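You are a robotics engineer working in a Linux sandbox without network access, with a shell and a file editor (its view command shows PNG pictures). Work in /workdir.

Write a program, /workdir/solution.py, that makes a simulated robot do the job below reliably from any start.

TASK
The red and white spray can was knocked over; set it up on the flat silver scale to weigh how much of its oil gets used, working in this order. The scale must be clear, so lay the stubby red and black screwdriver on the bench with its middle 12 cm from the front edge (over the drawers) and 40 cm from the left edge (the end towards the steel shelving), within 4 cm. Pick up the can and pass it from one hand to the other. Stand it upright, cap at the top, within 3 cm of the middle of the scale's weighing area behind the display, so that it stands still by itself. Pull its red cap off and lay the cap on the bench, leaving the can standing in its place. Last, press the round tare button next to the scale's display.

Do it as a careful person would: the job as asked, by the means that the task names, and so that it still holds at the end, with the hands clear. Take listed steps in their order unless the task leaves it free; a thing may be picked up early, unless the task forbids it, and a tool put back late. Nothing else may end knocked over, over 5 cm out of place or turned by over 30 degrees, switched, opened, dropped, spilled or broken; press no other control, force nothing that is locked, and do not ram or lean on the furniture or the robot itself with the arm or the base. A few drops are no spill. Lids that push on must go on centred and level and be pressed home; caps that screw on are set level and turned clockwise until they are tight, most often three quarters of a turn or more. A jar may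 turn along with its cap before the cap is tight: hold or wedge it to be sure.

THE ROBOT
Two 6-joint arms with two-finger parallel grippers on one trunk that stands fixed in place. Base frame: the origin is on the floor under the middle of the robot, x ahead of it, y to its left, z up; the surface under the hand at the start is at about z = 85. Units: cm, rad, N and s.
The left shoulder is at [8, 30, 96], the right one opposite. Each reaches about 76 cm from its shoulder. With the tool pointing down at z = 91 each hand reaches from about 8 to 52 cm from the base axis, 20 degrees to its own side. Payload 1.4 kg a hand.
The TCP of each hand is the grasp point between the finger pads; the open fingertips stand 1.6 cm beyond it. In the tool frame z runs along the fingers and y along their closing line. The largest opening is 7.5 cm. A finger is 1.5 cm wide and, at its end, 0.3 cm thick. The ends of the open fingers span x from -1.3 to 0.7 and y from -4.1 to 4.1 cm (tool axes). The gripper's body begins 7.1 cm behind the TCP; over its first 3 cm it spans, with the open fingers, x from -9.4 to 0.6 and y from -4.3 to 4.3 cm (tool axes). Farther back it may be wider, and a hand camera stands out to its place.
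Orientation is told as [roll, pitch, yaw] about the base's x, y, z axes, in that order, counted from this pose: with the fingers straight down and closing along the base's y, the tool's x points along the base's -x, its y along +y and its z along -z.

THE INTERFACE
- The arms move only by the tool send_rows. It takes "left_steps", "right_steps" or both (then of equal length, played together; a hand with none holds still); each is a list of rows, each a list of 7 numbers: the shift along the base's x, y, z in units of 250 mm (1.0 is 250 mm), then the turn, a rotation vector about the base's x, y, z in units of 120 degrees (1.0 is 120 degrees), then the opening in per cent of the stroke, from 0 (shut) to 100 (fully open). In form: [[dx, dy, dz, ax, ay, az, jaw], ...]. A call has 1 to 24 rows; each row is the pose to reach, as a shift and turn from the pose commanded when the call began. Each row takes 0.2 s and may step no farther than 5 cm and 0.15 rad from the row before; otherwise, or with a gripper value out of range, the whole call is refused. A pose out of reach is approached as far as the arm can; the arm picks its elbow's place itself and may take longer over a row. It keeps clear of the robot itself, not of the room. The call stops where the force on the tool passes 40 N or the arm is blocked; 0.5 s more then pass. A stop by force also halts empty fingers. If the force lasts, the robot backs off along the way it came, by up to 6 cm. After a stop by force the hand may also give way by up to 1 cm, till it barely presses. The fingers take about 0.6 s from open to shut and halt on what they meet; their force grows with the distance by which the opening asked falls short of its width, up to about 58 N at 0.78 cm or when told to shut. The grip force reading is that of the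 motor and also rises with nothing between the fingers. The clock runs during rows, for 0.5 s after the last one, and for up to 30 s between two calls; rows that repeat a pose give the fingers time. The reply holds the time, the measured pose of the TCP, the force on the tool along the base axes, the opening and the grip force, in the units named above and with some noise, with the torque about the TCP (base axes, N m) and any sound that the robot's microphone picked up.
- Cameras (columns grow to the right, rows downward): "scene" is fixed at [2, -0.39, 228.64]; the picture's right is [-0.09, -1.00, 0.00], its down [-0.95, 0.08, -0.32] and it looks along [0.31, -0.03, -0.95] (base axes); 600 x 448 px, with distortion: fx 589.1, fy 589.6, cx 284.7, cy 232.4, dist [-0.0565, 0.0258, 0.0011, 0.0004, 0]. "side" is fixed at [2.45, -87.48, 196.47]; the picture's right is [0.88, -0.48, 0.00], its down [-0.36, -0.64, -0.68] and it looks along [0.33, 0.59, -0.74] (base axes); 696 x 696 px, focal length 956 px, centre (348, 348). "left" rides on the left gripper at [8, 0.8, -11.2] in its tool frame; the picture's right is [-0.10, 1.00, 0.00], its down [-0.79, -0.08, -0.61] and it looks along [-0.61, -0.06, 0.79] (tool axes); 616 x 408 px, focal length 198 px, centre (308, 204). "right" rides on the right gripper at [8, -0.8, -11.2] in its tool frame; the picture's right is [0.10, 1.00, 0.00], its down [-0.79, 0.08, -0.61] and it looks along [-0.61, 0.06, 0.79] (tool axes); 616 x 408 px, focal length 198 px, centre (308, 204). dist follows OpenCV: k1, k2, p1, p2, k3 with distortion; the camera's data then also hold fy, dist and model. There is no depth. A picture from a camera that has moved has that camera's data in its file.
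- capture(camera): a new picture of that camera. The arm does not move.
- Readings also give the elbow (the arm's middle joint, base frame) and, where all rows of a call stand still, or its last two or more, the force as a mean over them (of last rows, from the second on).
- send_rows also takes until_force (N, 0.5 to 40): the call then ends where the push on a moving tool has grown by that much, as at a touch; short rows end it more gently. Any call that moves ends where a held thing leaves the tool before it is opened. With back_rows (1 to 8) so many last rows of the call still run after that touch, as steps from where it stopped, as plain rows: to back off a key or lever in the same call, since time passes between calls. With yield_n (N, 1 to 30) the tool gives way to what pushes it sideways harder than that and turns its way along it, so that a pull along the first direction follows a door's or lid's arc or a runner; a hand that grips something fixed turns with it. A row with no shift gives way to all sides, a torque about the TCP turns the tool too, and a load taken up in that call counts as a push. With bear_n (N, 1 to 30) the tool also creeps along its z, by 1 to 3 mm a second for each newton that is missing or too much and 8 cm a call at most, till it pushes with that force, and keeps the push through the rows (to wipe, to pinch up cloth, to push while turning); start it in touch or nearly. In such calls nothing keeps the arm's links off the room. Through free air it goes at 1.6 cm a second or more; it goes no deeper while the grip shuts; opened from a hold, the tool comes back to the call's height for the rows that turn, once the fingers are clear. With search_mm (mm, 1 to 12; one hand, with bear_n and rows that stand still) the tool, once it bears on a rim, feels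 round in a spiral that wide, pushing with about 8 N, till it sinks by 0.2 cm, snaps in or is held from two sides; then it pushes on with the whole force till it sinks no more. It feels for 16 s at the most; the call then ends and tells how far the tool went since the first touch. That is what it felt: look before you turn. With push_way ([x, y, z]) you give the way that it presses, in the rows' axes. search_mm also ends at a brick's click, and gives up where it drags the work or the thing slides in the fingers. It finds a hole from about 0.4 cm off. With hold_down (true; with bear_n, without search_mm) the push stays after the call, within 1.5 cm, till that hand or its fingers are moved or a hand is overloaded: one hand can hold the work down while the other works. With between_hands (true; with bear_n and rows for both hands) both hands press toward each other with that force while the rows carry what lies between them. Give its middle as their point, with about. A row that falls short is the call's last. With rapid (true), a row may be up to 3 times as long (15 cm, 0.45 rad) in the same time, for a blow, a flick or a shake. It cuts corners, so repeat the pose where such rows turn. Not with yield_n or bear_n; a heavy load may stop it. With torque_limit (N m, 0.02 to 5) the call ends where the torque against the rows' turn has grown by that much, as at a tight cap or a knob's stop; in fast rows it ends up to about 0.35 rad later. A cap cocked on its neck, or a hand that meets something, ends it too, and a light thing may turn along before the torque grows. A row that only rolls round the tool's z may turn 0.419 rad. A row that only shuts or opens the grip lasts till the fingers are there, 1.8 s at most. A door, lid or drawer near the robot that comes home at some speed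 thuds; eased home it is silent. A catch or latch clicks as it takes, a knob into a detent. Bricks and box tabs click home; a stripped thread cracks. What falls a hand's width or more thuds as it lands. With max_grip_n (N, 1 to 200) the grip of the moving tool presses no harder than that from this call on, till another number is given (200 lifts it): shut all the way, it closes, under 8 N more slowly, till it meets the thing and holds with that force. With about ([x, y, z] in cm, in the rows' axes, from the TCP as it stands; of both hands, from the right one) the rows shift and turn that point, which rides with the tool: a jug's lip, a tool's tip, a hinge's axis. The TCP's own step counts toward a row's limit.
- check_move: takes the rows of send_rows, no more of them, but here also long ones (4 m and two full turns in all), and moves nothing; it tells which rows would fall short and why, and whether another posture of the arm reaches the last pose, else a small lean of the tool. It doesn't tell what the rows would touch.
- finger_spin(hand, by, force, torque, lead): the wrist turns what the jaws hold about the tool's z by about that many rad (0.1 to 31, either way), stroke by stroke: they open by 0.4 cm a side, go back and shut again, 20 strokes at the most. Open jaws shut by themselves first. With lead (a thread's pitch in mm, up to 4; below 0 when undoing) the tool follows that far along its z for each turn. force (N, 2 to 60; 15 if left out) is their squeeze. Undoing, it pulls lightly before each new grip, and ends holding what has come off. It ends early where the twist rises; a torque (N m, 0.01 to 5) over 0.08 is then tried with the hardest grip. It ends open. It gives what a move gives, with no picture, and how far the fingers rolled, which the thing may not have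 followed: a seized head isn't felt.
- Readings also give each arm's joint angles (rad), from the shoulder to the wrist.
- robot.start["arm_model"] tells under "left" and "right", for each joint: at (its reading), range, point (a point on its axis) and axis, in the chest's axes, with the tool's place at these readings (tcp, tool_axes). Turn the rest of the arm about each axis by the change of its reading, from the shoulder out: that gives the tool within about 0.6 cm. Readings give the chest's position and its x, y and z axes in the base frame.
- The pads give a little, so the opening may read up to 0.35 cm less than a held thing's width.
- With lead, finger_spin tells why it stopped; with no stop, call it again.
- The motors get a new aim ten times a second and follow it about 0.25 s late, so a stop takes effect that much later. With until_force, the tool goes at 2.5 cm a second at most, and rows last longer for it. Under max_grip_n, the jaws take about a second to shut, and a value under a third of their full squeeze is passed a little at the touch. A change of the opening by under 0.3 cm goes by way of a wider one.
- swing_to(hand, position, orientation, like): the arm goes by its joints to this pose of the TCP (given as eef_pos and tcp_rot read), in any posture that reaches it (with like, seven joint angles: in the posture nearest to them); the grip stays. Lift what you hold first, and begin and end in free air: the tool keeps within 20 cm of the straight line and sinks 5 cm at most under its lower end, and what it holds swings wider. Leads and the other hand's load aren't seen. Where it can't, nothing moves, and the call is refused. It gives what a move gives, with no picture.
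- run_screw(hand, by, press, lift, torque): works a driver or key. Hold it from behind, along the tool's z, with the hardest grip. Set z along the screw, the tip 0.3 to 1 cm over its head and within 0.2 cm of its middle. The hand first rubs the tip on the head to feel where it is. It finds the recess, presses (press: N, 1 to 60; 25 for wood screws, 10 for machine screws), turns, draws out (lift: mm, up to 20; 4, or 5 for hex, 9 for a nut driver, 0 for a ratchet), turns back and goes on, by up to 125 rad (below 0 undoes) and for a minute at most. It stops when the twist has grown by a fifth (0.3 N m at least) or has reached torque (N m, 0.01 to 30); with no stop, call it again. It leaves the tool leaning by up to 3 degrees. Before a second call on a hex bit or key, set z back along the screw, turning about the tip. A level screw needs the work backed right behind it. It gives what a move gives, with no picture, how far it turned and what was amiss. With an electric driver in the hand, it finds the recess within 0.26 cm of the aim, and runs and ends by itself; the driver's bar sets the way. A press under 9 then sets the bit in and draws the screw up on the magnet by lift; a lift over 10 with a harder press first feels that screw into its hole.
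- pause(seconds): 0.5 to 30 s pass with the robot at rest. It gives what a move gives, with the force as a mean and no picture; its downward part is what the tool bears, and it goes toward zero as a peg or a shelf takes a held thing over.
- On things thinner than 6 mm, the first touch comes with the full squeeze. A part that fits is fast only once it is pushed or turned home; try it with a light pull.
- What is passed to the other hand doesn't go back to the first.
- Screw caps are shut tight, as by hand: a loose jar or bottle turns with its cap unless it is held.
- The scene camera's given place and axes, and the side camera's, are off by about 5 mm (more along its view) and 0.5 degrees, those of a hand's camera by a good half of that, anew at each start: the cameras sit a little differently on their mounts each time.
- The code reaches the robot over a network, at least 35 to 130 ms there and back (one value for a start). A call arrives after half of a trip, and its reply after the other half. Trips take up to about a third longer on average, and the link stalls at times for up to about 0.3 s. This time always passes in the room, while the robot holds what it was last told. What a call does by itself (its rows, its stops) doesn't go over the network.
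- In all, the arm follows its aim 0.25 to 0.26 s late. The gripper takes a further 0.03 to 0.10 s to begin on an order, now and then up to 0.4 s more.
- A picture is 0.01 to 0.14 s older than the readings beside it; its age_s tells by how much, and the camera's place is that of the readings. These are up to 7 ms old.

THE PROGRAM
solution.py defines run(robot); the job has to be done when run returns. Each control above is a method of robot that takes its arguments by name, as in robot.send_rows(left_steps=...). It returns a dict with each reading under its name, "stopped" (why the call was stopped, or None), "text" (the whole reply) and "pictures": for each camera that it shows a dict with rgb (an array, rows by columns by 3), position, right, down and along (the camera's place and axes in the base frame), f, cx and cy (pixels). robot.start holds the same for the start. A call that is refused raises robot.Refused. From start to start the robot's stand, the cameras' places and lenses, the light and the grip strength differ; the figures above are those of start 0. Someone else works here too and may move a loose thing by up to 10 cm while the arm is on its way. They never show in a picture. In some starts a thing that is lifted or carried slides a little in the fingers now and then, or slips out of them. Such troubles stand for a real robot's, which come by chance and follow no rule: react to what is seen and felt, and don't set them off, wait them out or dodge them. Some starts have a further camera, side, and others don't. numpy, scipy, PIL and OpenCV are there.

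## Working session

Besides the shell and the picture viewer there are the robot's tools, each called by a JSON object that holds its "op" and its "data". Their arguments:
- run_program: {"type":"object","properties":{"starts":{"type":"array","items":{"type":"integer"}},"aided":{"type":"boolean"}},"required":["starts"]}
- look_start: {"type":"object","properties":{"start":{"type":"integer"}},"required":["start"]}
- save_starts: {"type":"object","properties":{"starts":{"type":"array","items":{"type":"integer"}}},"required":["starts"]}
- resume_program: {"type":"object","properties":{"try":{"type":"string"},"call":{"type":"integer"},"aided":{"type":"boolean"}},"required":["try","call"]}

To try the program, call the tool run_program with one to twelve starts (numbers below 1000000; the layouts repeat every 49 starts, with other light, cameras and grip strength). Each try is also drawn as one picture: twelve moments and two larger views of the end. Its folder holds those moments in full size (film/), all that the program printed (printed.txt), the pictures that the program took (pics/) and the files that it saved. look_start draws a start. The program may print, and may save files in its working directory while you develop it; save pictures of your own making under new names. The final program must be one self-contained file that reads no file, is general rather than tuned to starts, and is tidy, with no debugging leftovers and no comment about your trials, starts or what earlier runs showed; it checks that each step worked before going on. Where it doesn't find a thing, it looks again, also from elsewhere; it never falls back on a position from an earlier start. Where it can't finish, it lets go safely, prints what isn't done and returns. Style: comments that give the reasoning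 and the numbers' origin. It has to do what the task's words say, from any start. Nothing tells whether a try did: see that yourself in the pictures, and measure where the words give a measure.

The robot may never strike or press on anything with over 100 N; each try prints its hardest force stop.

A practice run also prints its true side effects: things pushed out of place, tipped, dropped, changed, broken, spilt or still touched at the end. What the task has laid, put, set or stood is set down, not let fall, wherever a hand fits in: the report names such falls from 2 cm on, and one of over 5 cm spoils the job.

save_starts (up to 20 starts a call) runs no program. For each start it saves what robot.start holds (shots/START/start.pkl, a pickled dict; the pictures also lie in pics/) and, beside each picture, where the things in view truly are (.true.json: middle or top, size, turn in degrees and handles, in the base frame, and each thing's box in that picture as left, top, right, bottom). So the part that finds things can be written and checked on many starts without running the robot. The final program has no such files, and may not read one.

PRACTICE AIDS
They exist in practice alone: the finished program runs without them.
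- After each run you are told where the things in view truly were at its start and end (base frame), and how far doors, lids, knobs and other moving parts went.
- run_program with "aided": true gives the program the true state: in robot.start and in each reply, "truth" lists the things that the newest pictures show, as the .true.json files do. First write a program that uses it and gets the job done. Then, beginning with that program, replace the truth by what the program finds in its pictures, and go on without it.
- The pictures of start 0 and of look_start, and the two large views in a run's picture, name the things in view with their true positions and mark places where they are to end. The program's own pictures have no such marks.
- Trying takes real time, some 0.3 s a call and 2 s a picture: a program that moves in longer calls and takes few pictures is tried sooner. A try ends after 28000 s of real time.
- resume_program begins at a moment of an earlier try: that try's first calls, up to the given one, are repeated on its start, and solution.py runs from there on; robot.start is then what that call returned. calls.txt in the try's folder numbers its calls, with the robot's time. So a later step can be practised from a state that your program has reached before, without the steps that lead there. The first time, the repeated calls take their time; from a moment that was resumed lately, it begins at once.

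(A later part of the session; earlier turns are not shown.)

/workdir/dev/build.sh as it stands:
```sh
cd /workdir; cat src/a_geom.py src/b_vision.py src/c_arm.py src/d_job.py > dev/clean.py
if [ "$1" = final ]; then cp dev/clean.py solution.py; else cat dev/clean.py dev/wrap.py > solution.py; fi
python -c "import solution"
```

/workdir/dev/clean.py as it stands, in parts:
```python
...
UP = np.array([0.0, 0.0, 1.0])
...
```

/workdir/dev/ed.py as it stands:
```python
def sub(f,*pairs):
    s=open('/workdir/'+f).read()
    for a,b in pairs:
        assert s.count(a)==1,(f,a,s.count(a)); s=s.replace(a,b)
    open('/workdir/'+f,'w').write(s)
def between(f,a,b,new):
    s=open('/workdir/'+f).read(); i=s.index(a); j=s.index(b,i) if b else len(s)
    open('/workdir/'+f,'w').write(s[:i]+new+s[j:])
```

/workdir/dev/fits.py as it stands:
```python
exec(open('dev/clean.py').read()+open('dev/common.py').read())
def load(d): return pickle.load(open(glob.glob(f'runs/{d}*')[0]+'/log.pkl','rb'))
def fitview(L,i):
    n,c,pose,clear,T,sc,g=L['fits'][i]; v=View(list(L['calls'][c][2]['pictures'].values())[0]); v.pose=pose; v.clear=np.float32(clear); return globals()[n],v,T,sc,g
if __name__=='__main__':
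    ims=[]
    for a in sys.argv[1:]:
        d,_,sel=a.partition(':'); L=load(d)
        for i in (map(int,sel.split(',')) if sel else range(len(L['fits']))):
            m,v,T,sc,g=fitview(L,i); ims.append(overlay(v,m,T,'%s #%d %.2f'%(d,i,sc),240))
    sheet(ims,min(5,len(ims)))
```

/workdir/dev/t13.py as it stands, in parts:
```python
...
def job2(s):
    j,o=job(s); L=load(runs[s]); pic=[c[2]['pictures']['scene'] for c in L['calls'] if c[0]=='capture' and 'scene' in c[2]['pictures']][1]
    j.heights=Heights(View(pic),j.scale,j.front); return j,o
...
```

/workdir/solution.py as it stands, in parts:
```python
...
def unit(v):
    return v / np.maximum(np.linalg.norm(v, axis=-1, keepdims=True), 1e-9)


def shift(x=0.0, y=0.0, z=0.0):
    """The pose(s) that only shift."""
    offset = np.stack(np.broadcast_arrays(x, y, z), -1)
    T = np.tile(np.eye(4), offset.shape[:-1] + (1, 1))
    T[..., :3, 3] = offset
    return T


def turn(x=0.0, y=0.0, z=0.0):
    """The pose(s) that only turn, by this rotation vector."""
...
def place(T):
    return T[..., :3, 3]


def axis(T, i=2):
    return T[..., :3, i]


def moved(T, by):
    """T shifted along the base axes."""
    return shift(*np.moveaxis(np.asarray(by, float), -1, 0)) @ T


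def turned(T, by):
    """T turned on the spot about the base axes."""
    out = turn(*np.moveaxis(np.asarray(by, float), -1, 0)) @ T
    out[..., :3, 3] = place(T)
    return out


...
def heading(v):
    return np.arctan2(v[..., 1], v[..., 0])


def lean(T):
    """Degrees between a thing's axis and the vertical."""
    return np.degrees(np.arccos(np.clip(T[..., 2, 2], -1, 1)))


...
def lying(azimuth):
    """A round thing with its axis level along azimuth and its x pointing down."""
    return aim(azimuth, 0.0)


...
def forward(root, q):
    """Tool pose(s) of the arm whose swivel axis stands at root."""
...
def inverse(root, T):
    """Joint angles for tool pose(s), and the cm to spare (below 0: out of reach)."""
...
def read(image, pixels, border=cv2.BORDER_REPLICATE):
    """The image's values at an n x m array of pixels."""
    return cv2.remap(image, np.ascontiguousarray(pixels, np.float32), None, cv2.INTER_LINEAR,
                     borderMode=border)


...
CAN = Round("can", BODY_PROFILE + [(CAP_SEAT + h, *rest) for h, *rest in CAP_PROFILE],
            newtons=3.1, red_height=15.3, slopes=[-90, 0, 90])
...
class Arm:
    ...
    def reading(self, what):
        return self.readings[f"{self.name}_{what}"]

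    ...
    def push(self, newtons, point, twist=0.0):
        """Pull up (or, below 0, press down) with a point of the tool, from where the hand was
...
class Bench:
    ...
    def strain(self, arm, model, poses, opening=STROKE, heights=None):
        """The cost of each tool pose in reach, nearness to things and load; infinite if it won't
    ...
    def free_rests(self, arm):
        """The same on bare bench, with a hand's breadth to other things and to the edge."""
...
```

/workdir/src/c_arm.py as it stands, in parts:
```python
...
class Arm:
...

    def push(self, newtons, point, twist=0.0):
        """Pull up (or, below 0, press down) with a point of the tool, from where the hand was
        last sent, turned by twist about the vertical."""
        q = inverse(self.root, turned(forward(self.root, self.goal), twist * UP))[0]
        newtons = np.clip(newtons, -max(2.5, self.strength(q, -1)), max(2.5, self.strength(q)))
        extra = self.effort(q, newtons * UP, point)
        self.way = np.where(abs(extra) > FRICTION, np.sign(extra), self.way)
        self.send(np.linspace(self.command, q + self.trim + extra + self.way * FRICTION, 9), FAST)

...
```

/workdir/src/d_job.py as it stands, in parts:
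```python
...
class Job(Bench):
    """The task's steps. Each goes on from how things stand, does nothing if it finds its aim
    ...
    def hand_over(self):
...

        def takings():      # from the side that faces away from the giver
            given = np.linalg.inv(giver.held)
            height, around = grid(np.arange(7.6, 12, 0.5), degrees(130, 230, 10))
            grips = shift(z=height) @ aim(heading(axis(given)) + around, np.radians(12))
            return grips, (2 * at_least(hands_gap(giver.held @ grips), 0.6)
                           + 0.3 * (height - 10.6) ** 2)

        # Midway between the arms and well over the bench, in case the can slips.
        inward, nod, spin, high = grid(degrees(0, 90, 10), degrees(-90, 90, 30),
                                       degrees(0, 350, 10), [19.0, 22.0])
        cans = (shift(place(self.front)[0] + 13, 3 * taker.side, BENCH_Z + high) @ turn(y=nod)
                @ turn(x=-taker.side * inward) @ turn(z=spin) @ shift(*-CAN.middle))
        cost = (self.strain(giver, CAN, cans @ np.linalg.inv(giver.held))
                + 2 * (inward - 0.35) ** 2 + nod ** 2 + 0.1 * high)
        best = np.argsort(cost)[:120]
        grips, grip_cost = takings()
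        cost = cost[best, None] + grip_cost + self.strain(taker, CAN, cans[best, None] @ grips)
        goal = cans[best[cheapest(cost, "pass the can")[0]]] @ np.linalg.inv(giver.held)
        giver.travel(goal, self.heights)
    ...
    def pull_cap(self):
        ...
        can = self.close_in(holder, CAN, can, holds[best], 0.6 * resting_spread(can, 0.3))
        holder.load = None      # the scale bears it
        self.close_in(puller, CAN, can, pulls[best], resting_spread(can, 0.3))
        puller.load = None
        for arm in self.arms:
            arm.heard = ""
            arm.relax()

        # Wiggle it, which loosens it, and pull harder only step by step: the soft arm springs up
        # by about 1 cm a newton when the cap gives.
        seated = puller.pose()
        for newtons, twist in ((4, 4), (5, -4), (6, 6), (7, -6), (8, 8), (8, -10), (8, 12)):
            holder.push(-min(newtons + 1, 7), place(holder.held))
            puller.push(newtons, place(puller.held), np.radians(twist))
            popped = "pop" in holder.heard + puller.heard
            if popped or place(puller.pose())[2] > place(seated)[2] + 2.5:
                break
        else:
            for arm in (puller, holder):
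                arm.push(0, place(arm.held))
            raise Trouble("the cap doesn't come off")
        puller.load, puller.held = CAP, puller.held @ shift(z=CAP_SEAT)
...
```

```bash
cd /workdir && python - <<'E'
exec(open('/workdir/dev/ed.py').read())
sub('src/d_job.py',("        # Midway between the arms and well over the bench, in case the can slips.\n","        # Midway between the arms, and far from the bench's edge in case the can slips.\n"),("[0] + 13, 3","[0] + 22, 3"))
E
sh dev/build.sh final && cat >> solution.py <<'E'

def run(robot):
    st = dict(robot.start); st['pictures'] = {c: robot.capture(camera=c)['pictures'][c] for c in ('left', 'right')}
    st['arm_model'] = {'left': {'point': [[6.0, 30.0]]}, 'right': {'point': [[6.0, -30.0]]}}
    class P:
        start = st; Refused = robot.Refused
        def __getattr__(s, n): return getattr(robot, n)
    j = Job(P()); h, p = j.arms
    for a in j.arms: a.jaw = 0
    h.push(-5, np.zeros(3)); g0 = p.goal; T = forward(p.root, g0); way = unit(axis(T) * [1, 1, 0])
    for n, rock in [(4, 0), (4, 3), (4, -3), (4, 6), (4, -6), (6, 6), (6, -6)]:
        p.goal = inverse(p.root, turned(T, np.radians(rock) * way))[0]; p.push(n, np.zeros(3))
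        print(n, rock, p.reading('eef_pos'), p.reading('wrist_force'), p.reading('torque'), p.heard)
        if p.heard: break
E
python -c "import solution" && echo ok
```

```text
ok
```

{"op": "resume_program", "data": {"try": "028_start206", "call": 108}}

```text
start 206: the program ran to its end; ended at 209 s after 8 calls; force stops 0; side effects: lubricant can is still touched; lubricant can/cap is still touched; picture: runs/029_start206/film.png
truly, at the start (base frame, cm): stubby screwdriver middle [57.8, 0.0, 88.4], turned -90.0 degrees; loading bench top [63.5, -2.5, 85.0], turned -90.0 degrees; penetrating oil can middle [59.4, -32.6, 88.3], turned -150.0 degrees; parts scale pan top [59.8, 0.0, 86.8], turned -90.0 degrees; parts scale tare button middle [49.4, -5.5, 86.9], slid to -0.0 (shut 0.0, open 0.2); oilstone middle [46.2, -33.2, 86.2], turned -1.0 degrees; sponge middle [55.0, 40.0, 86.6]; tool drawer middle [50.1, 26.0, 72.1], slid to 0.0 (shut 0.0, open 38.0); clamp drawer middle [50.1, -31.0, 72.1], slid to 0.0 (shut 0.0, open 38.0); tape measure middle [54.0, -15.0, 88.3], turned -90.0 degrees; chuck lever middle [63.9, 15.1, 89.6], turned to 90.3 degrees (shut 0.0, open 100.0); left chuck jaw middle [71.8, 24.8, 91.1], slid to 0.79 (shut 0.0, open 1.0); aluminium offcut middle [64.2, 52.0, 86.1], turned -90.0 degrees; scrap tin middle [66.0, 51.0, 88.0], turned -90.0 degrees; lid middle [62.9, -38.9, 88.3], turned -150.0 degrees; right chuck jaw middle [71.8, 17.2, 91.1], slid to 0.79 (shut 0.0, open 1.0)
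truly, at the end (base frame, cm): stubby screwdriver middle [44.1, 20.3, 86.6], turned -57.0 degrees; loading bench top [63.5, -2.5, 85.0], turned -90.0 degrees; penetrating oil can middle [60.1, -0.4, 94.9], turned 63.0 degrees; parts scale pan top [59.8, 0.0, 86.8], turned -90.0 degrees; parts scale tare button middle [49.4, -5.5, 86.9], slid to -0.0 (shut 0.0, open 0.2); lid middle [60.7, 0.0, 107.1], turned 63.0 degrees; parts scale middle [58.0, 0.0, 85.9], turned -90.0 degrees; chuck lever middle [63.9, 15.1, 89.6], turned to 90.3 degrees (shut 0.0, open 100.0); tape measure middle [54.0, -15.0, 88.3], turned -90.0 degrees; right chuck jaw middle [71.8, 17.2, 91.1], slid to 0.79 (shut 0.0, open 1.0); round aluminium slug middle [80.8, -9.6, 87.0], turned -90.0 degrees; round aluminium slug middle [74.0, 21.0, 91.7], turned -87.0 degrees; left chuck jaw middle [71.8, 24.8, 91.1], slid to 0.79 (shut 0.0, open 1.0); spoked aluminium wheel middle [85.5, 4.0, 86.4], turned -80.0 degrees; rear chuck jaw middle [78.4, 21.0, 91.1], slid to 0.79 (shut 0.0, open 1.0); round aluminium slug middle [80.8, -17.0, 87.0], turned -40.0 degrees
truly, parts that move: parts scale tare button slides from 0 (shut) to 2 (open) mm: -0 at the start, -0 to -0 on the way, -0 at the end; tool drawer slides from 0 (shut) to 380 (open) mm: 0 at the start, 0 to 0 on the way, 0 at the end; clamp drawer slides from 0 (shut) to 380 (open) mm: 0 at the start, 0 to 0 on the way, 0 at the end; chuck lever turns from 0 (shut) to 100 (open) degrees: 90.3 at the start, 90.3 to 90.3 on the way, 90.3 at the end; left chuck jaw slides from 0 (shut) to 10 (open) mm: 7.9 at the start, 7.9 to 7.9 on the way, 7.9 at the end; right chuck jaw slides from 0 (shut) to 10 (open) mm: 7.9 at the start, 7.9 to 7.9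 on the way, 7.9 at the end; rear chuck jaw slides from 0 (shut) to 10 (open) mm: 7.9 at the start, 7.9 to 7.9 on the way, 7.9 at the end
4 0 [61.48, -0.81, 101.46] [0.7, 1.0, -4.7] [0.19, -0.12, 0.04] 
4 3 [61.69, -1.0, 101.45] [-8.6, -2.2, -5.8] [-0.06, -0.51, -0.12] 
4 -3 [61.44, -0.8, 101.44] [6.7, 1.8, -0.6] [0.19, 0.31, -0.01] 
4 6 [61.71, -1.11, 101.54] [-8.2, -3.1, -6.0] [-0.21, -0.64, 0.04] 
4 -6 [62.16, -0.42, 106.11] [2.5, -0.1, -0.1] [0.05, 0.08, 0.02] pop
```

{"op": "resume_program", "data": {"try": "028_start204", "call": 104}}

```text
start 204: the program ran to its end; ended at 202 s after 6 calls; force stops 0; side effects: lubricant can is still touched; lubricant can/cap is still touched; picture: runs/030_start204/film.png
truly, at the start (base frame, cm): stubby screwdriver middle [52.8, -5.0, 88.4], turned -90.0 degrees; loading bench top [58.5, -7.5, 85.0], turned -90.0 degrees; penetrating oil can middle [54.4, -37.6, 88.3], turned -150.0 degrees; parts scale pan top [54.8, -5.0, 86.8], turned -90.0 degrees; parts scale tare button middle [44.4, -10.5, 86.9], slid to -0.0 (shut 0.0, open 0.2); oilstone middle [41.2, -38.2, 86.2], turned -1.0 degrees; sponge middle [50.0, 35.0, 86.6]; tape measure middle [49.0, -20.0, 88.3], turned -90.0 degrees; clamp drawer middle [45.1, -36.0, 72.1], slid to 0.0 (shut 0.0, open 38.0); tool drawer middle [45.1, 21.0, 72.1], slid to 0.0 (shut 0.0, open 38.0); job card middle [60.5, -31.0, 85.1], turned -86.0 degrees; lid middle [57.9, -43.9, 88.3], turned -150.0 degrees; aluminium offcut middle [59.2, 47.0, 86.1], turned -90.0 degrees; scrap tin middle [61.0, 46.0, 88.0], turned -90.0 degrees; inspection stamp middle [61.0, -46.5, 88.5], turned -148.0 degrees; chuck lever middle [58.9, 10.1, 89.6], turned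 to 90.3 degrees (shut 0.0, open 100.0)
truly, at the end (base frame, cm): stubby screwdriver middle [39.0, 15.2, 86.6], turned 16.0 degrees; loading bench top [58.5, -7.5, 85.0], turned -90.0 degrees; penetrating oil can middle [54.7, -5.3, 94.9], turned 59.0 degrees; parts scale pan top [54.8, -5.0, 86.8], turned -90.0 degrees; parts scale tare button middle [44.4, -10.5, 86.9], slid to -0.0 (shut 0.0, open 0.2); lid middle [55.6, -4.7, 106.3], turned 60.0 degrees; parts scale middle [53.0, -5.0, 85.9], turned -90.0 degrees; chuck lever middle [58.9, 10.1, 89.6], turned to 90.3 degrees (shut 0.0, open 100.0); tape measure middle [49.0, -20.0, 88.3], turned -90.0 degrees; right chuck jaw middle [66.8, 12.2, 91.1], slid to 0.79 (shut 0.0, open 1.0); round aluminium slug middle [75.8, -14.6, 87.0], turned -90.0 degrees; round aluminium slug middle [69.0, 16.0, 91.7], turned -87.0 degrees; left chuck jaw middle [66.8, 19.8, 91.1], slid to 0.79 (shut 0.0, open 1.0); spoked aluminium wheel middle [80.5, -1.0, 86.4], turned -80.0 degrees; rear chuck jaw middle [73.4, 16.0, 91.1], slid to 0.79 (shut 0.0, open 1.0); round aluminium slug middle [75.8, -22.0, 87.0], turned -40.0 degrees
truly, parts that move: parts scale tare button slides from 0 (shut) to 2 (open) mm: -0 at the start, -0 to -0 on the way, -0 at the end; clamp drawer slides from 0 (shut) to 380 (open) mm: 0 at the start, 0 to 0 on the way, 0 at the end; tool drawer slides from 0 (shut) to 380 (open) mm: 0 at the start, 0 to 0 on the way, 0 at the end; chuck lever turns from 0 (shut) to 100 (open) degrees: 90.3 at the start, 90.3 to 90.3 on the way, 90.3 at the end; right chuck jaw slides from 0 (shut) to 10 (open) mm: 7.9 at the start, 7.9 to 7.9 on the way, 7.9 at the end; left chuck jaw slides from 0 (shut) to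 10 (open) mm: 7.9 at the start, 7.9 to 7.9 on the way, 7.9 at the end; rear chuck jaw slides from 0 (shut) to 10 (open) mm: 7.9 at the start, 7.9 to 7.9 on the way, 7.9 at the end
4 0 [54.83, -5.42, 103.0] [-2.2, -1.0, -7.7] [0.12, -0.19, -0.04] 
4 3 [54.95, -5.63, 103.01] [-5.5, 0.0, -9.0] [-0.12, -0.56, -0.14] 
4 -3 [55.63, -4.87, 106.94] [-3.6, -1.7, -2.5] [0.1, 0.01, 0.03] pop
```

```bash
cd /workdir && python - <<'E'
exec(open('/workdir/dev/ed.py').read())
sub('src/c_arm.py',
('''    def push(self, newtons, point, twist=0.0):
        """Pull up (or, below 0, press down) with a point of the tool, from where the hand was
        last sent, turned by twist about the vertical."""
        q = inverse(self.root, turned(forward(self.root, self.goal), twist * UP))[0]
''','''    def push(self, newtons, point, rock=0.0):
        """Pull up (or, below 0, press down) with a point of the tool, from where the hand was
        last sent, tilted sideways by rock."""
        pose = forward(self.root, self.goal)
        q = inverse(self.root, turned(pose, rock * unit(axis(pose) * [1, 1, 0])))[0]
'''))
sub('src/d_job.py',
('''        # Wiggle it, which loosens it, and pull harder only step by step: the soft arm springs up
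        # by about 1 cm a newton when the cap gives.
''','''        # Rock it, which loosens it, and pull harder only step by step: the soft arm springs up
        # by about 1 cm a newton when the cap gives.
'''),
("for newtons, twist in ((4, 4), (5, -4), (6, 6), (7, -6), (8, 8), (8, -10), (8, 12)):","for newtons, rock in ((4, 3), (4, -3), (4, 6), (4, -6), (6, 6), (6, -6), (8, 6), (8, -6)):"),
("np.radians(twist))","np.radians(rock))"))
E
sh dev/build.sh && python dev/mkfault.py 9:lcan1 8:lcan1 && python -c "import solution" && echo ok
```

```text
ok
```

{"op": "run_program", "data": {"starts": [9,8,300,301,304], "aided": true}}

```text
start 9: the program ran to its end; ended at 326 s after 164 calls; force stops 0; side effects: none; picture: runs/031_start9/film.png
truly, at the start (base frame, cm): stubby screwdriver middle [57.8, -5.0, 88.4], turned -90.0 degrees; loading bench top [63.5, -7.5, 85.0], turned -90.0 degrees; penetrating oil can middle [59.4, -37.6, 88.3], turned -150.0 degrees; parts scale pan top [59.8, -5.0, 86.8], turned -90.0 degrees; parts scale tare button middle [49.4, -10.5, 86.9], slid to -0.0 (shut 0.0, open 0.2); oilstone middle [46.2, -38.2, 86.2], turned -1.0 degrees; sponge middle [55.0, 35.0, 86.6]; tape measure middle [54.0, -20.0, 88.3], turned -90.0 degrees; clamp drawer middle [50.1, -36.0, 72.1], slid to 0.0 (shut 0.0, open 38.0); tool drawer middle [50.1, 21.0, 72.1], slid to 0.0 (shut 0.0, open 38.0); job card middle [65.5, -31.0, 85.1], turned -86.0 degrees; lid middle [62.9, -43.9, 88.3], turned -150.0 degrees; aluminium offcut middle [64.2, 47.0, 86.1], turned -90.0 degrees; scrap tin middle [66.0, 46.0, 88.0], turned -90.0 degrees; parts scale middle [58.0, -5.0, 85.9], turned -90.0 degrees; inspection stamp middle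 [66.0, -46.5, 88.5], turned -148.0 degrees
truly, at the end (base frame, cm): stubby screwdriver middle [43.7, 15.6, 86.6], turned 13.0 degrees; loading bench top [63.5, -7.5, 85.0], turned -90.0 degrees; penetrating oil can middle [59.8, -4.9, 94.9], turned 88.0 degrees; parts scale pan top [59.8, -5.0, 86.8], turned -90.0 degrees; parts scale tare button middle [49.4, -10.5, 86.9], slid to -0.0 (shut 0.0, open 0.2); oilstone middle [46.2, -38.2, 86.2], turned -1.0 degrees; lid middle [43.3, -23.1, 87.3], turned 12.0 degrees; sponge middle [55.0, 35.0, 86.6]; tape measure middle [54.0, -20.0, 88.3], turned -90.0 degrees; clamp drawer middle [50.1, -36.0, 72.1], slid to 0.0 (shut 0.0, open 38.0); aluminium offcut middle [64.2, 47.0, 86.1], turned -90.0 degrees; inspection stamp middle [66.0, -46.5, 88.5], turned -148.0 degrees; scrap tin middle [66.0, 46.0, 88.0], turned -90.0 degrees; ink pad middle [62.5, -56.0, 85.6], turned -93.0 degrees; job card middle [65.5, -31.0, 85.1], turned -86.0 degrees; aluminium offcut middle [67.8, 47.1, 85.9], turned -90.0 degrees
truly, parts that move: parts scale tare button slides from 0 (shut) to 2 (open) mm: -0 at the start, -0 to 2 on the way, -0 at the end; clamp drawer slides from 0 (shut) to 380 (open) mm: 0 at the start, 0 to 0 on the way, 0 at the end; tool drawer slides from 0 (shut) to 380 (open) mm: 0 at the start, 0 to 0 on the way, 0 at the end; chuck lever turns from 0 (shut) to 100 (open) degrees: 90.3 at the start, 90.3 to 90.3 on the way, 90.3 at the end; right chuck jaw slides from 0 (shut) to 10 (open) mm: 7.9 at the start, 7.9 to 7.9 on the way, 7.9 at the end; left chuck jaw slides from 0 (shut) to 10 (open) mm: 7.9 at the start, 7.9 to 7.9 on the way, 7.9 at the end; rear chuck jaw slides from 0 (shut) to 10 (open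) mm: 7.9 at the start, 7.9 to 7.9 on the way, 7.9 at the end
fault lcan1
While passing the can and standing it on the scale: the can slipped out of the left hand.
The job is done.

start 8: the program ran to its end; ended at 312 s after 160 calls; force stops 0; side effects: none; picture: runs/031_start8/film.png
truly, at the start (base frame, cm): stubby screwdriver middle [52.8, -5.0, 88.4], turned -90.0 degrees; loading bench top [58.5, -7.5, 85.0], turned -90.0 degrees; penetrating oil can middle [54.4, -37.6, 88.3], turned -150.0 degrees; parts scale pan top [54.8, -5.0, 86.8], turned -90.0 degrees; parts scale tare button middle [44.4, -10.5, 86.9], slid to -0.0 (shut 0.0, open 0.2); oilstone middle [41.2, -38.2, 86.2], turned -1.0 degrees; sponge middle [50.0, 35.0, 86.6]; tape measure middle [49.0, -20.0, 88.3], turned -90.0 degrees; clamp drawer middle [45.1, -36.0, 72.1], slid to 0.0 (shut 0.0, open 38.0); tool drawer middle [45.1, 21.0, 72.1], slid to 0.0 (shut 0.0, open 38.0); job card middle [60.5, -31.0, 85.1], turned -86.0 degrees; lid middle [57.9, -43.9, 88.3], turned -150.0 degrees; aluminium offcut middle [59.2, 47.0, 86.1], turned -90.0 degrees; inspection stamp middle [61.0, -46.5, 88.5], turned -148.0 degrees; scrap tin middle [61.0, 46.0, 88.0], turned -90.0 degrees; chuck lever middle [58.9, 10.1, 89.6], turned to 90.3 degrees (shut 0.0, open 100.0)
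truly, at the end (base frame, cm): stubby screwdriver middle [40.1, 14.9, 86.6], turned 22.0 degrees; loading bench top [58.5, -7.5, 85.0], turned -90.0 degrees; penetrating oil can middle [54.3, -5.3, 94.9], turned 13.0 degrees; parts scale pan top [54.8, -5.0, 86.8], turned -90.0 degrees; parts scale tare button middle [44.4, -10.5, 86.9], slid to -0.0 (shut 0.0, open 0.2); oilstone middle [41.2, -38.2, 86.2], turned -1.0 degrees; lid middle [37.9, -23.0, 87.3], turned -101.0 degrees; sponge middle [50.0, 35.0, 86.6]; tape measure middle [49.0, -20.0, 88.3], turned -90.0 degrees; aluminium offcut middle [59.2, 47.0, 86.1], turned -90.0 degrees; scrap tin middle [61.0, 46.0, 88.0], turned -90.0 degrees; inspection stamp middle [61.0, -46.5, 88.5], turned -148.0 degrees; clamp drawer middle [45.1, -36.0, 72.1], slid to 0.0 (shut 0.0, open 38.0); ink pad middle [57.5, -56.0, 85.6], turned -93.0 degrees; job card middle [60.5, -31.0, 85.1], turned -86.0 degrees; aluminium offcut middle [62.8, 47.1, 85.9], turned -90.0 degrees
truly, parts that move: parts scale tare button slides from 0 (shut) to 2 (open) mm: -0 at the start, -0 to 2 on the way, -0 at the end; clamp drawer slides from 0 (shut) to 380 (open) mm: 0 at the start, 0 to 0 on the way, 0 at the end; tool drawer slides from 0 (shut) to 380 (open) mm: 0 at the start, 0 to 0 on the way, 0 at the end; chuck lever turns from 0 (shut) to 100 (open) degrees: 90.3 at the start, 90.3 to 90.3 on the way, 90.3 at the end; right chuck jaw slides from 0 (shut) to 10 (open) mm: 7.9 at the start, 7.9 to 7.9 on the way, 7.9 at the end; left chuck jaw slides from 0 (shut) to 10 (open) mm: 7.9 at the start, 7.9 to 7.9 on the way, 7.9 at the end; rear chuck jaw slides from 0 (shut) to 10 (open) mm: 7.9 at the start, 7.9 to 7.9 on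 the way, 7.9 at the end
fault lcan1
While passing the can and standing it on the scale: the can slipped out of the left hand.
The job is done.

start 300: the program ran to its end; ended at 282 s after 144 calls; force stops 0; side effects: none; picture: runs/031_start300/film.png
truly, at the start (base frame, cm): stubby screwdriver middle [62.8, -5.0, 88.4], turned -90.0 degrees; loading bench top [68.5, -7.5, 85.0], turned -90.0 degrees; penetrating oil can middle [64.4, -37.6, 88.3], turned -150.0 degrees; parts scale pan top [64.8, -5.0, 86.8], turned -90.0 degrees; parts scale tare button middle [54.4, -10.5, 86.9], slid to -0.0 (shut 0.0, open 0.2); oilstone middle [51.2, -38.2, 86.2], turned -1.0 degrees; sponge middle [60.0, 35.0, 86.6]; tape measure middle [59.0, -20.0, 88.3], turned -90.0 degrees; clamp drawer middle [55.1, -36.0, 72.1], slid to 0.0 (shut 0.0, open 38.0); tool drawer middle [55.1, 21.0, 72.1], slid to 0.0 (shut 0.0, open 38.0); job card middle [70.5, -31.0, 85.1], turned -86.0 degrees; lid middle [67.9, -43.9, 88.3], turned -150.0 degrees; aluminium offcut middle [69.2, 47.0, 86.1], turned -90.0 degrees; parts scale middle [63.0, -5.0, 85.9], turned -90.0 degrees; scrap tin middle [71.0, 46.0, 88.0], turned -90.0 degrees; inspection stamp middle [71.0, -46.5, 88.5], turned -148.0 degrees
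truly, at the end (base frame, cm): stubby screwdriver middle [49.4, 15.8, 86.6], turned -4.0 degrees; loading bench top [68.5, -7.5, 85.0], turned -90.0 degrees; penetrating oil can middle [64.9, -4.9, 94.9], turned 43.0 degrees; parts scale pan top [64.8, -5.0, 86.8], turned -90.0 degrees; parts scale tare button middle [54.4, -10.5, 86.9], slid to -0.0 (shut 0.0, open 0.2); oilstone middle [51.2, -38.2, 86.2], turned -1.0 degrees; lid middle [52.6, -49.9, 87.3], turned -2.0 degrees; sponge middle [60.0, 35.0, 86.6]; tape measure middle [59.0, -20.0, 88.3], turned -90.0 degrees; clamp drawer middle [55.1, -36.0, 72.1], slid to 0.0 (shut 0.0, open 38.0); aluminium offcut middle [69.2, 47.0, 86.1], turned -90.0 degrees; inspection stamp middle [71.0, -46.5, 88.5], turned -148.0 degrees; ink pad middle [67.5, -56.0, 85.6], turned -93.0 degrees; scrap tin middle [71.0, 46.0, 88.0], turned -90.0 degrees; job card middle [70.5, -31.0, 85.1], turned -86.0 degrees; tool drawer middle [55.1, 21.0, 72.1], slid to 0.0 (shut 0.0, open 38.0)
truly, parts that move: parts scale tare button slides from 0 (shut) to 2 (open) mm: -0 at the start, -0 to 2 on the way, -0 at the end; clamp drawer slides from 0 (shut) to 380 (open) mm: 0 at the start, 0 to 0 on the way, 0 at the end; tool drawer slides from 0 (shut) to 380 (open) mm: 0 at the start, 0 to 0 on the way, 0 at the end; chuck lever turns from 0 (shut) to 100 (open) degrees: 90.3 at the start, 90.3 to 90.3 on the way, 90.3 at the end; right chuck jaw slides from 0 (shut) to 10 (open) mm: 7.9 at the start, 7.9 to 7.9 on the way, 7.9 at the end; left chuck jaw slides from 0 (shut) to 10 (open) mm: 7.9 at the start, 7.9 to 7.9 on the way, 7.9 at the end; rear chuck jaw slides from 0 (shut) to 10 (open) mm: 7.9 at the start, 7.9 to 7.9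 on the way, 7.9 at the end
fault None
The job is done.

start 301: the program ran to its end; ended at 284 s after 146 calls; force stops 0; side effects: none; picture: runs/031_start301/film.png
truly, at the start (base frame, cm): stubby screwdriver middle [57.8, -10.0, 88.4], turned -90.0 degrees; loading bench top [63.5, -12.5, 85.0], turned -90.0 degrees; penetrating oil can middle [59.4, -42.6, 88.3], turned -150.0 degrees; parts scale pan top [59.8, -10.0, 86.8], turned -90.0 degrees; parts scale tare button middle [49.4, -15.5, 86.9], slid to -0.0 (shut 0.0, open 0.2); oilstone middle [46.2, -43.2, 86.2], turned -1.0 degrees; tape measure middle [54.0, -25.0, 88.3], turned -90.0 degrees; sponge middle [55.0, 30.0, 86.6]; clamp drawer middle [50.1, -41.0, 72.1], slid to 0.0 (shut 0.0, open 38.0); tool drawer middle [50.1, 16.0, 72.1], slid to 0.0 (shut 0.0, open 38.0); job card middle [65.5, -36.0, 85.1], turned -86.0 degrees; parts scale middle [58.0, -10.0, 85.9], turned -90.0 degrees; aluminium offcut middle [64.2, 42.0, 86.1], turned -90.0 degrees; scrap tin middle [66.0, 41.0, 88.0], turned -90.0 degrees; lid middle [62.9, -48.9, 88.3], turned -150.0 degrees; aluminium offcut middle [67.8, 42.1, 85.9], turned -90.0 degrees
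truly, at the end (base frame, cm): stubby screwdriver middle [44.3, 9.7, 86.6], turned -77.0 degrees; loading bench top [63.5, -12.5, 85.0], turned -90.0 degrees; penetrating oil can middle [59.9, -10.2, 94.9], turned 45.0 degrees; parts scale pan top [59.8, -10.0, 86.8], turned -90.0 degrees; parts scale tare button middle [49.4, -15.5, 86.9], slid to -0.0 (shut 0.0, open 0.2); oilstone middle [46.2, -43.2, 86.2], turned -1.0 degrees; lid middle [47.6, -54.6, 87.3], turned -3.0 degrees; tape measure middle [54.0, -25.0, 88.3], turned -90.0 degrees; sponge middle [55.0, 30.0, 86.6]; clamp drawer middle [50.1, -41.0, 72.1], slid to 0.0 (shut 0.0, open 38.0); aluminium offcut middle [64.2, 42.0, 86.1], turned -90.0 degrees; job card middle [65.5, -36.0, 85.1], turned -86.0 degrees; scrap tin middle [66.0, 41.0, 88.0], turned -90.0 degrees; inspection stamp middle [66.0, -51.5, 88.5], turned -148.0 degrees; aluminium offcut middle [67.8, 42.1, 85.9], turned -90.0 degrees; ink pad middle [62.5, -61.0, 85.6], turned -93.0 degrees
truly, parts that move: parts scale tare button slides from 0 (shut) to 2 (open) mm: -0 at the start, -0 to 2 on the way, -0 at the end; clamp drawer slides from 0 (shut) to 380 (open) mm: 0 at the start, 0 to 0 on the way, 0 at the end; tool drawer slides from 0 (shut) to 380 (open) mm: 0 at the start, 0 to 0 on the way, 0 at the end; chuck lever turns from 0 (shut) to 100 (open) degrees: 90.3 at the start, 90.3 to 90.3 on the way, 90.3 at the end; right chuck jaw slides from 0 (shut) to 10 (open) mm: 7.9 at the start, 7.9 to 7.9 on the way, 7.9 at the end; left chuck jaw slides from 0 (shut) to 10 (open) mm: 7.9 at the start, 7.9 to 7.9 on the way, 7.9 at the end; rear chuck jaw slides from 0 (shut) to 10 (open) mm: 7.9 at the start, 7.9 to 7.9 on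 the way, 7.9 at the end
fault None
The job is done.

start 304: the program ran to its end; ended at 270 s after 138 calls; force stops 0; side effects: none; picture: runs/031_start304/film.png
truly, at the start (base frame, cm): stubby screwdriver middle [57.8, 0.0, 88.4], turned -90.0 degrees; loading bench top [63.5, -2.5, 85.0], turned -90.0 degrees; penetrating oil can middle [59.4, -32.6, 88.3], turned -150.0 degrees; parts scale pan top [59.8, 0.0, 86.8], turned -90.0 degrees; parts scale tare button middle [49.4, -5.5, 86.9], slid to -0.0 (shut 0.0, open 0.2); oilstone middle [46.2, -33.2, 86.2], turned -1.0 degrees; sponge middle [55.0, 40.0, 86.6]; tool drawer middle [50.1, 26.0, 72.1], slid to 0.0 (shut 0.0, open 38.0); clamp drawer middle [50.1, -31.0, 72.1], slid to 0.0 (shut 0.0, open 38.0); tape measure middle [54.0, -15.0, 88.3], turned -90.0 degrees; chuck lever middle [63.9, 15.1, 89.6], turned to 90.3 degrees (shut 0.0, open 100.0); left chuck jaw middle [71.8, 24.8, 91.1], slid to 0.79 (shut 0.0, open 1.0); scrap tin middle [66.0, 51.0, 88.0], turned -90.0 degrees; lid middle [62.9, -38.9, 88.3], turned -150.0 degrees; right chuck jaw middle [71.8, 17.2, 91.1], slid to 0.79 (shut 0.0, open 1.0); parts scale middle [58.0, 0.0, 85.9], turned -90.0 degrees
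truly, at the end (base frame, cm): stubby screwdriver middle [43.8, 20.3, 86.6], turned -61.0 degrees; loading bench top [63.5, -2.5, 85.0], turned -90.0 degrees; penetrating oil can middle [59.6, -0.2, 94.9], turned 12.0 degrees; parts scale pan top [59.8, 0.0, 86.8], turned -90.0 degrees; parts scale tare button middle [49.4, -5.5, 86.9], slid to -0.0 (shut 0.0, open 0.2); oilstone middle [46.2, -33.2, 86.2], turned -1.0 degrees; lid middle [41.9, -18.1, 87.3], turned 11.0 degrees; sponge middle [55.0, 40.0, 86.6]; tape measure middle [54.0, -15.0, 88.3], turned -90.0 degrees; ink pad middle [62.5, -51.0, 85.6], turned -93.0 degrees; inspection stamp middle [66.0, -41.5, 88.5], turned -148.0 degrees; clamp drawer middle [50.1, -31.0, 72.1], slid to 0.0 (shut 0.0, open 38.0); tool drawer middle [50.1, 26.0, 72.1], slid to 0.0 (shut 0.0, open 38.0); scrap tin middle [66.0, 51.0, 88.0], turned -90.0 degrees; job card middle [65.5, -26.0, 85.1], turned -86.0 degrees; chuck lever middle [63.9, 15.1, 89.6], turned to 90.3 degrees (shut 0.0, open 100.0)
truly, parts that move: parts scale tare button slides from 0 (shut) to 2 (open) mm: -0 at the start, -0 to 2 on the way, -0 at the end; tool drawer slides from 0 (shut) to 380 (open) mm: 0 at the start, 0 to 0 on the way, 0 at the end; clamp drawer slides from 0 (shut) to 380 (open) mm: 0 at the start, 0 to 0 on the way, 0 at the end; chuck lever turns from 0 (shut) to 100 (open) degrees: 90.3 at the start, 90.3 to 90.3 on the way, 90.3 at the end; left chuck jaw slides from 0 (shut) to 10 (open) mm: 7.9 at the start, 7.9 to 7.9 on the way, 7.9 at the end; right chuck jaw slides from 0 (shut) to 10 (open) mm: 7.9 at the start, 7.9 to 7.9 on the way, 7.9 at the end; rear chuck jaw slides from 0 (shut) to 10 (open) mm: 7.9 at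 the start, 7.9 to 7.9 on the way, 7.9 at the end
fault None
The job is done.
```

```bash
cd /workdir && for d in runs/031_start*; do echo ${d#runs/} $(sed -n '/===== pull_cap/,/===== lay_cap/p' $d/trace.txt | grep -A2 "pop" | grep "r push" | awk '{print $4,$5}' | head -1); done; sh dev/build.sh final; awk 'length>100 {print FILENAME": "FNR}' solution.py; cat > dev/t24.py <<'E'
exec(open('dev/t13.py').read().split("\nif __name__")[0])
j,o=job2(0); a=j.taker
e=np.zeros((0,4,4)); cans=moved(lying(heading(axis(e))),place(e)); print(j.strain(a,CAN,cans@np.eye(4)).shape, lean(e).shape)
a.load=CAN; a.held=turn(y=np.pi)@shift(z=40); a.readings['left_grip_width']=6.5
r,c=j.free_rests(a); print(r.shape,c.shape)
E
python dev/t24.py 2>&1 | tail -3; grep -n -i "start[s ]\|trial\|tried\|run[s ]" solution.py | grep "#\|\"\"\"" | cut -c1-130
```

```text
031_start300 4 [-3.]
031_start301 4 [3.]
031_start304 4 [-3.]
031_start8 4 [-3.]
031_start9 4 [3.]
(0,) (0,)
(0, 4, 4) (0,)
40:    """A step did not work; it may be tried again after a fresh look."""
419:            for j, way in ((i - 1, -1), (i + 1, 1)):    # an edge runs round where the red ends
631:    """How far along the x of a frame on the bench the first edge lies that runs right across a
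777:        self.room = np.eye(4)                   # a frame whose axes run along the bench's sides
842:        """Rows count from the robot's last command. At the start and after a stop of either
1077:        self.tried = []         # the tool's poses in grips that have failed in a row
1373:        """Find the scale, the way that the bench runs, and its front edge."""
```

```bash
cd /workdir && cmp dev/clean.py solution.py && echo same && wc -l solution.py && ls runs | tail -5
```

```text
same
1669 solution.py
031_start300
031_start301
031_start304
031_start8
031_start9
```

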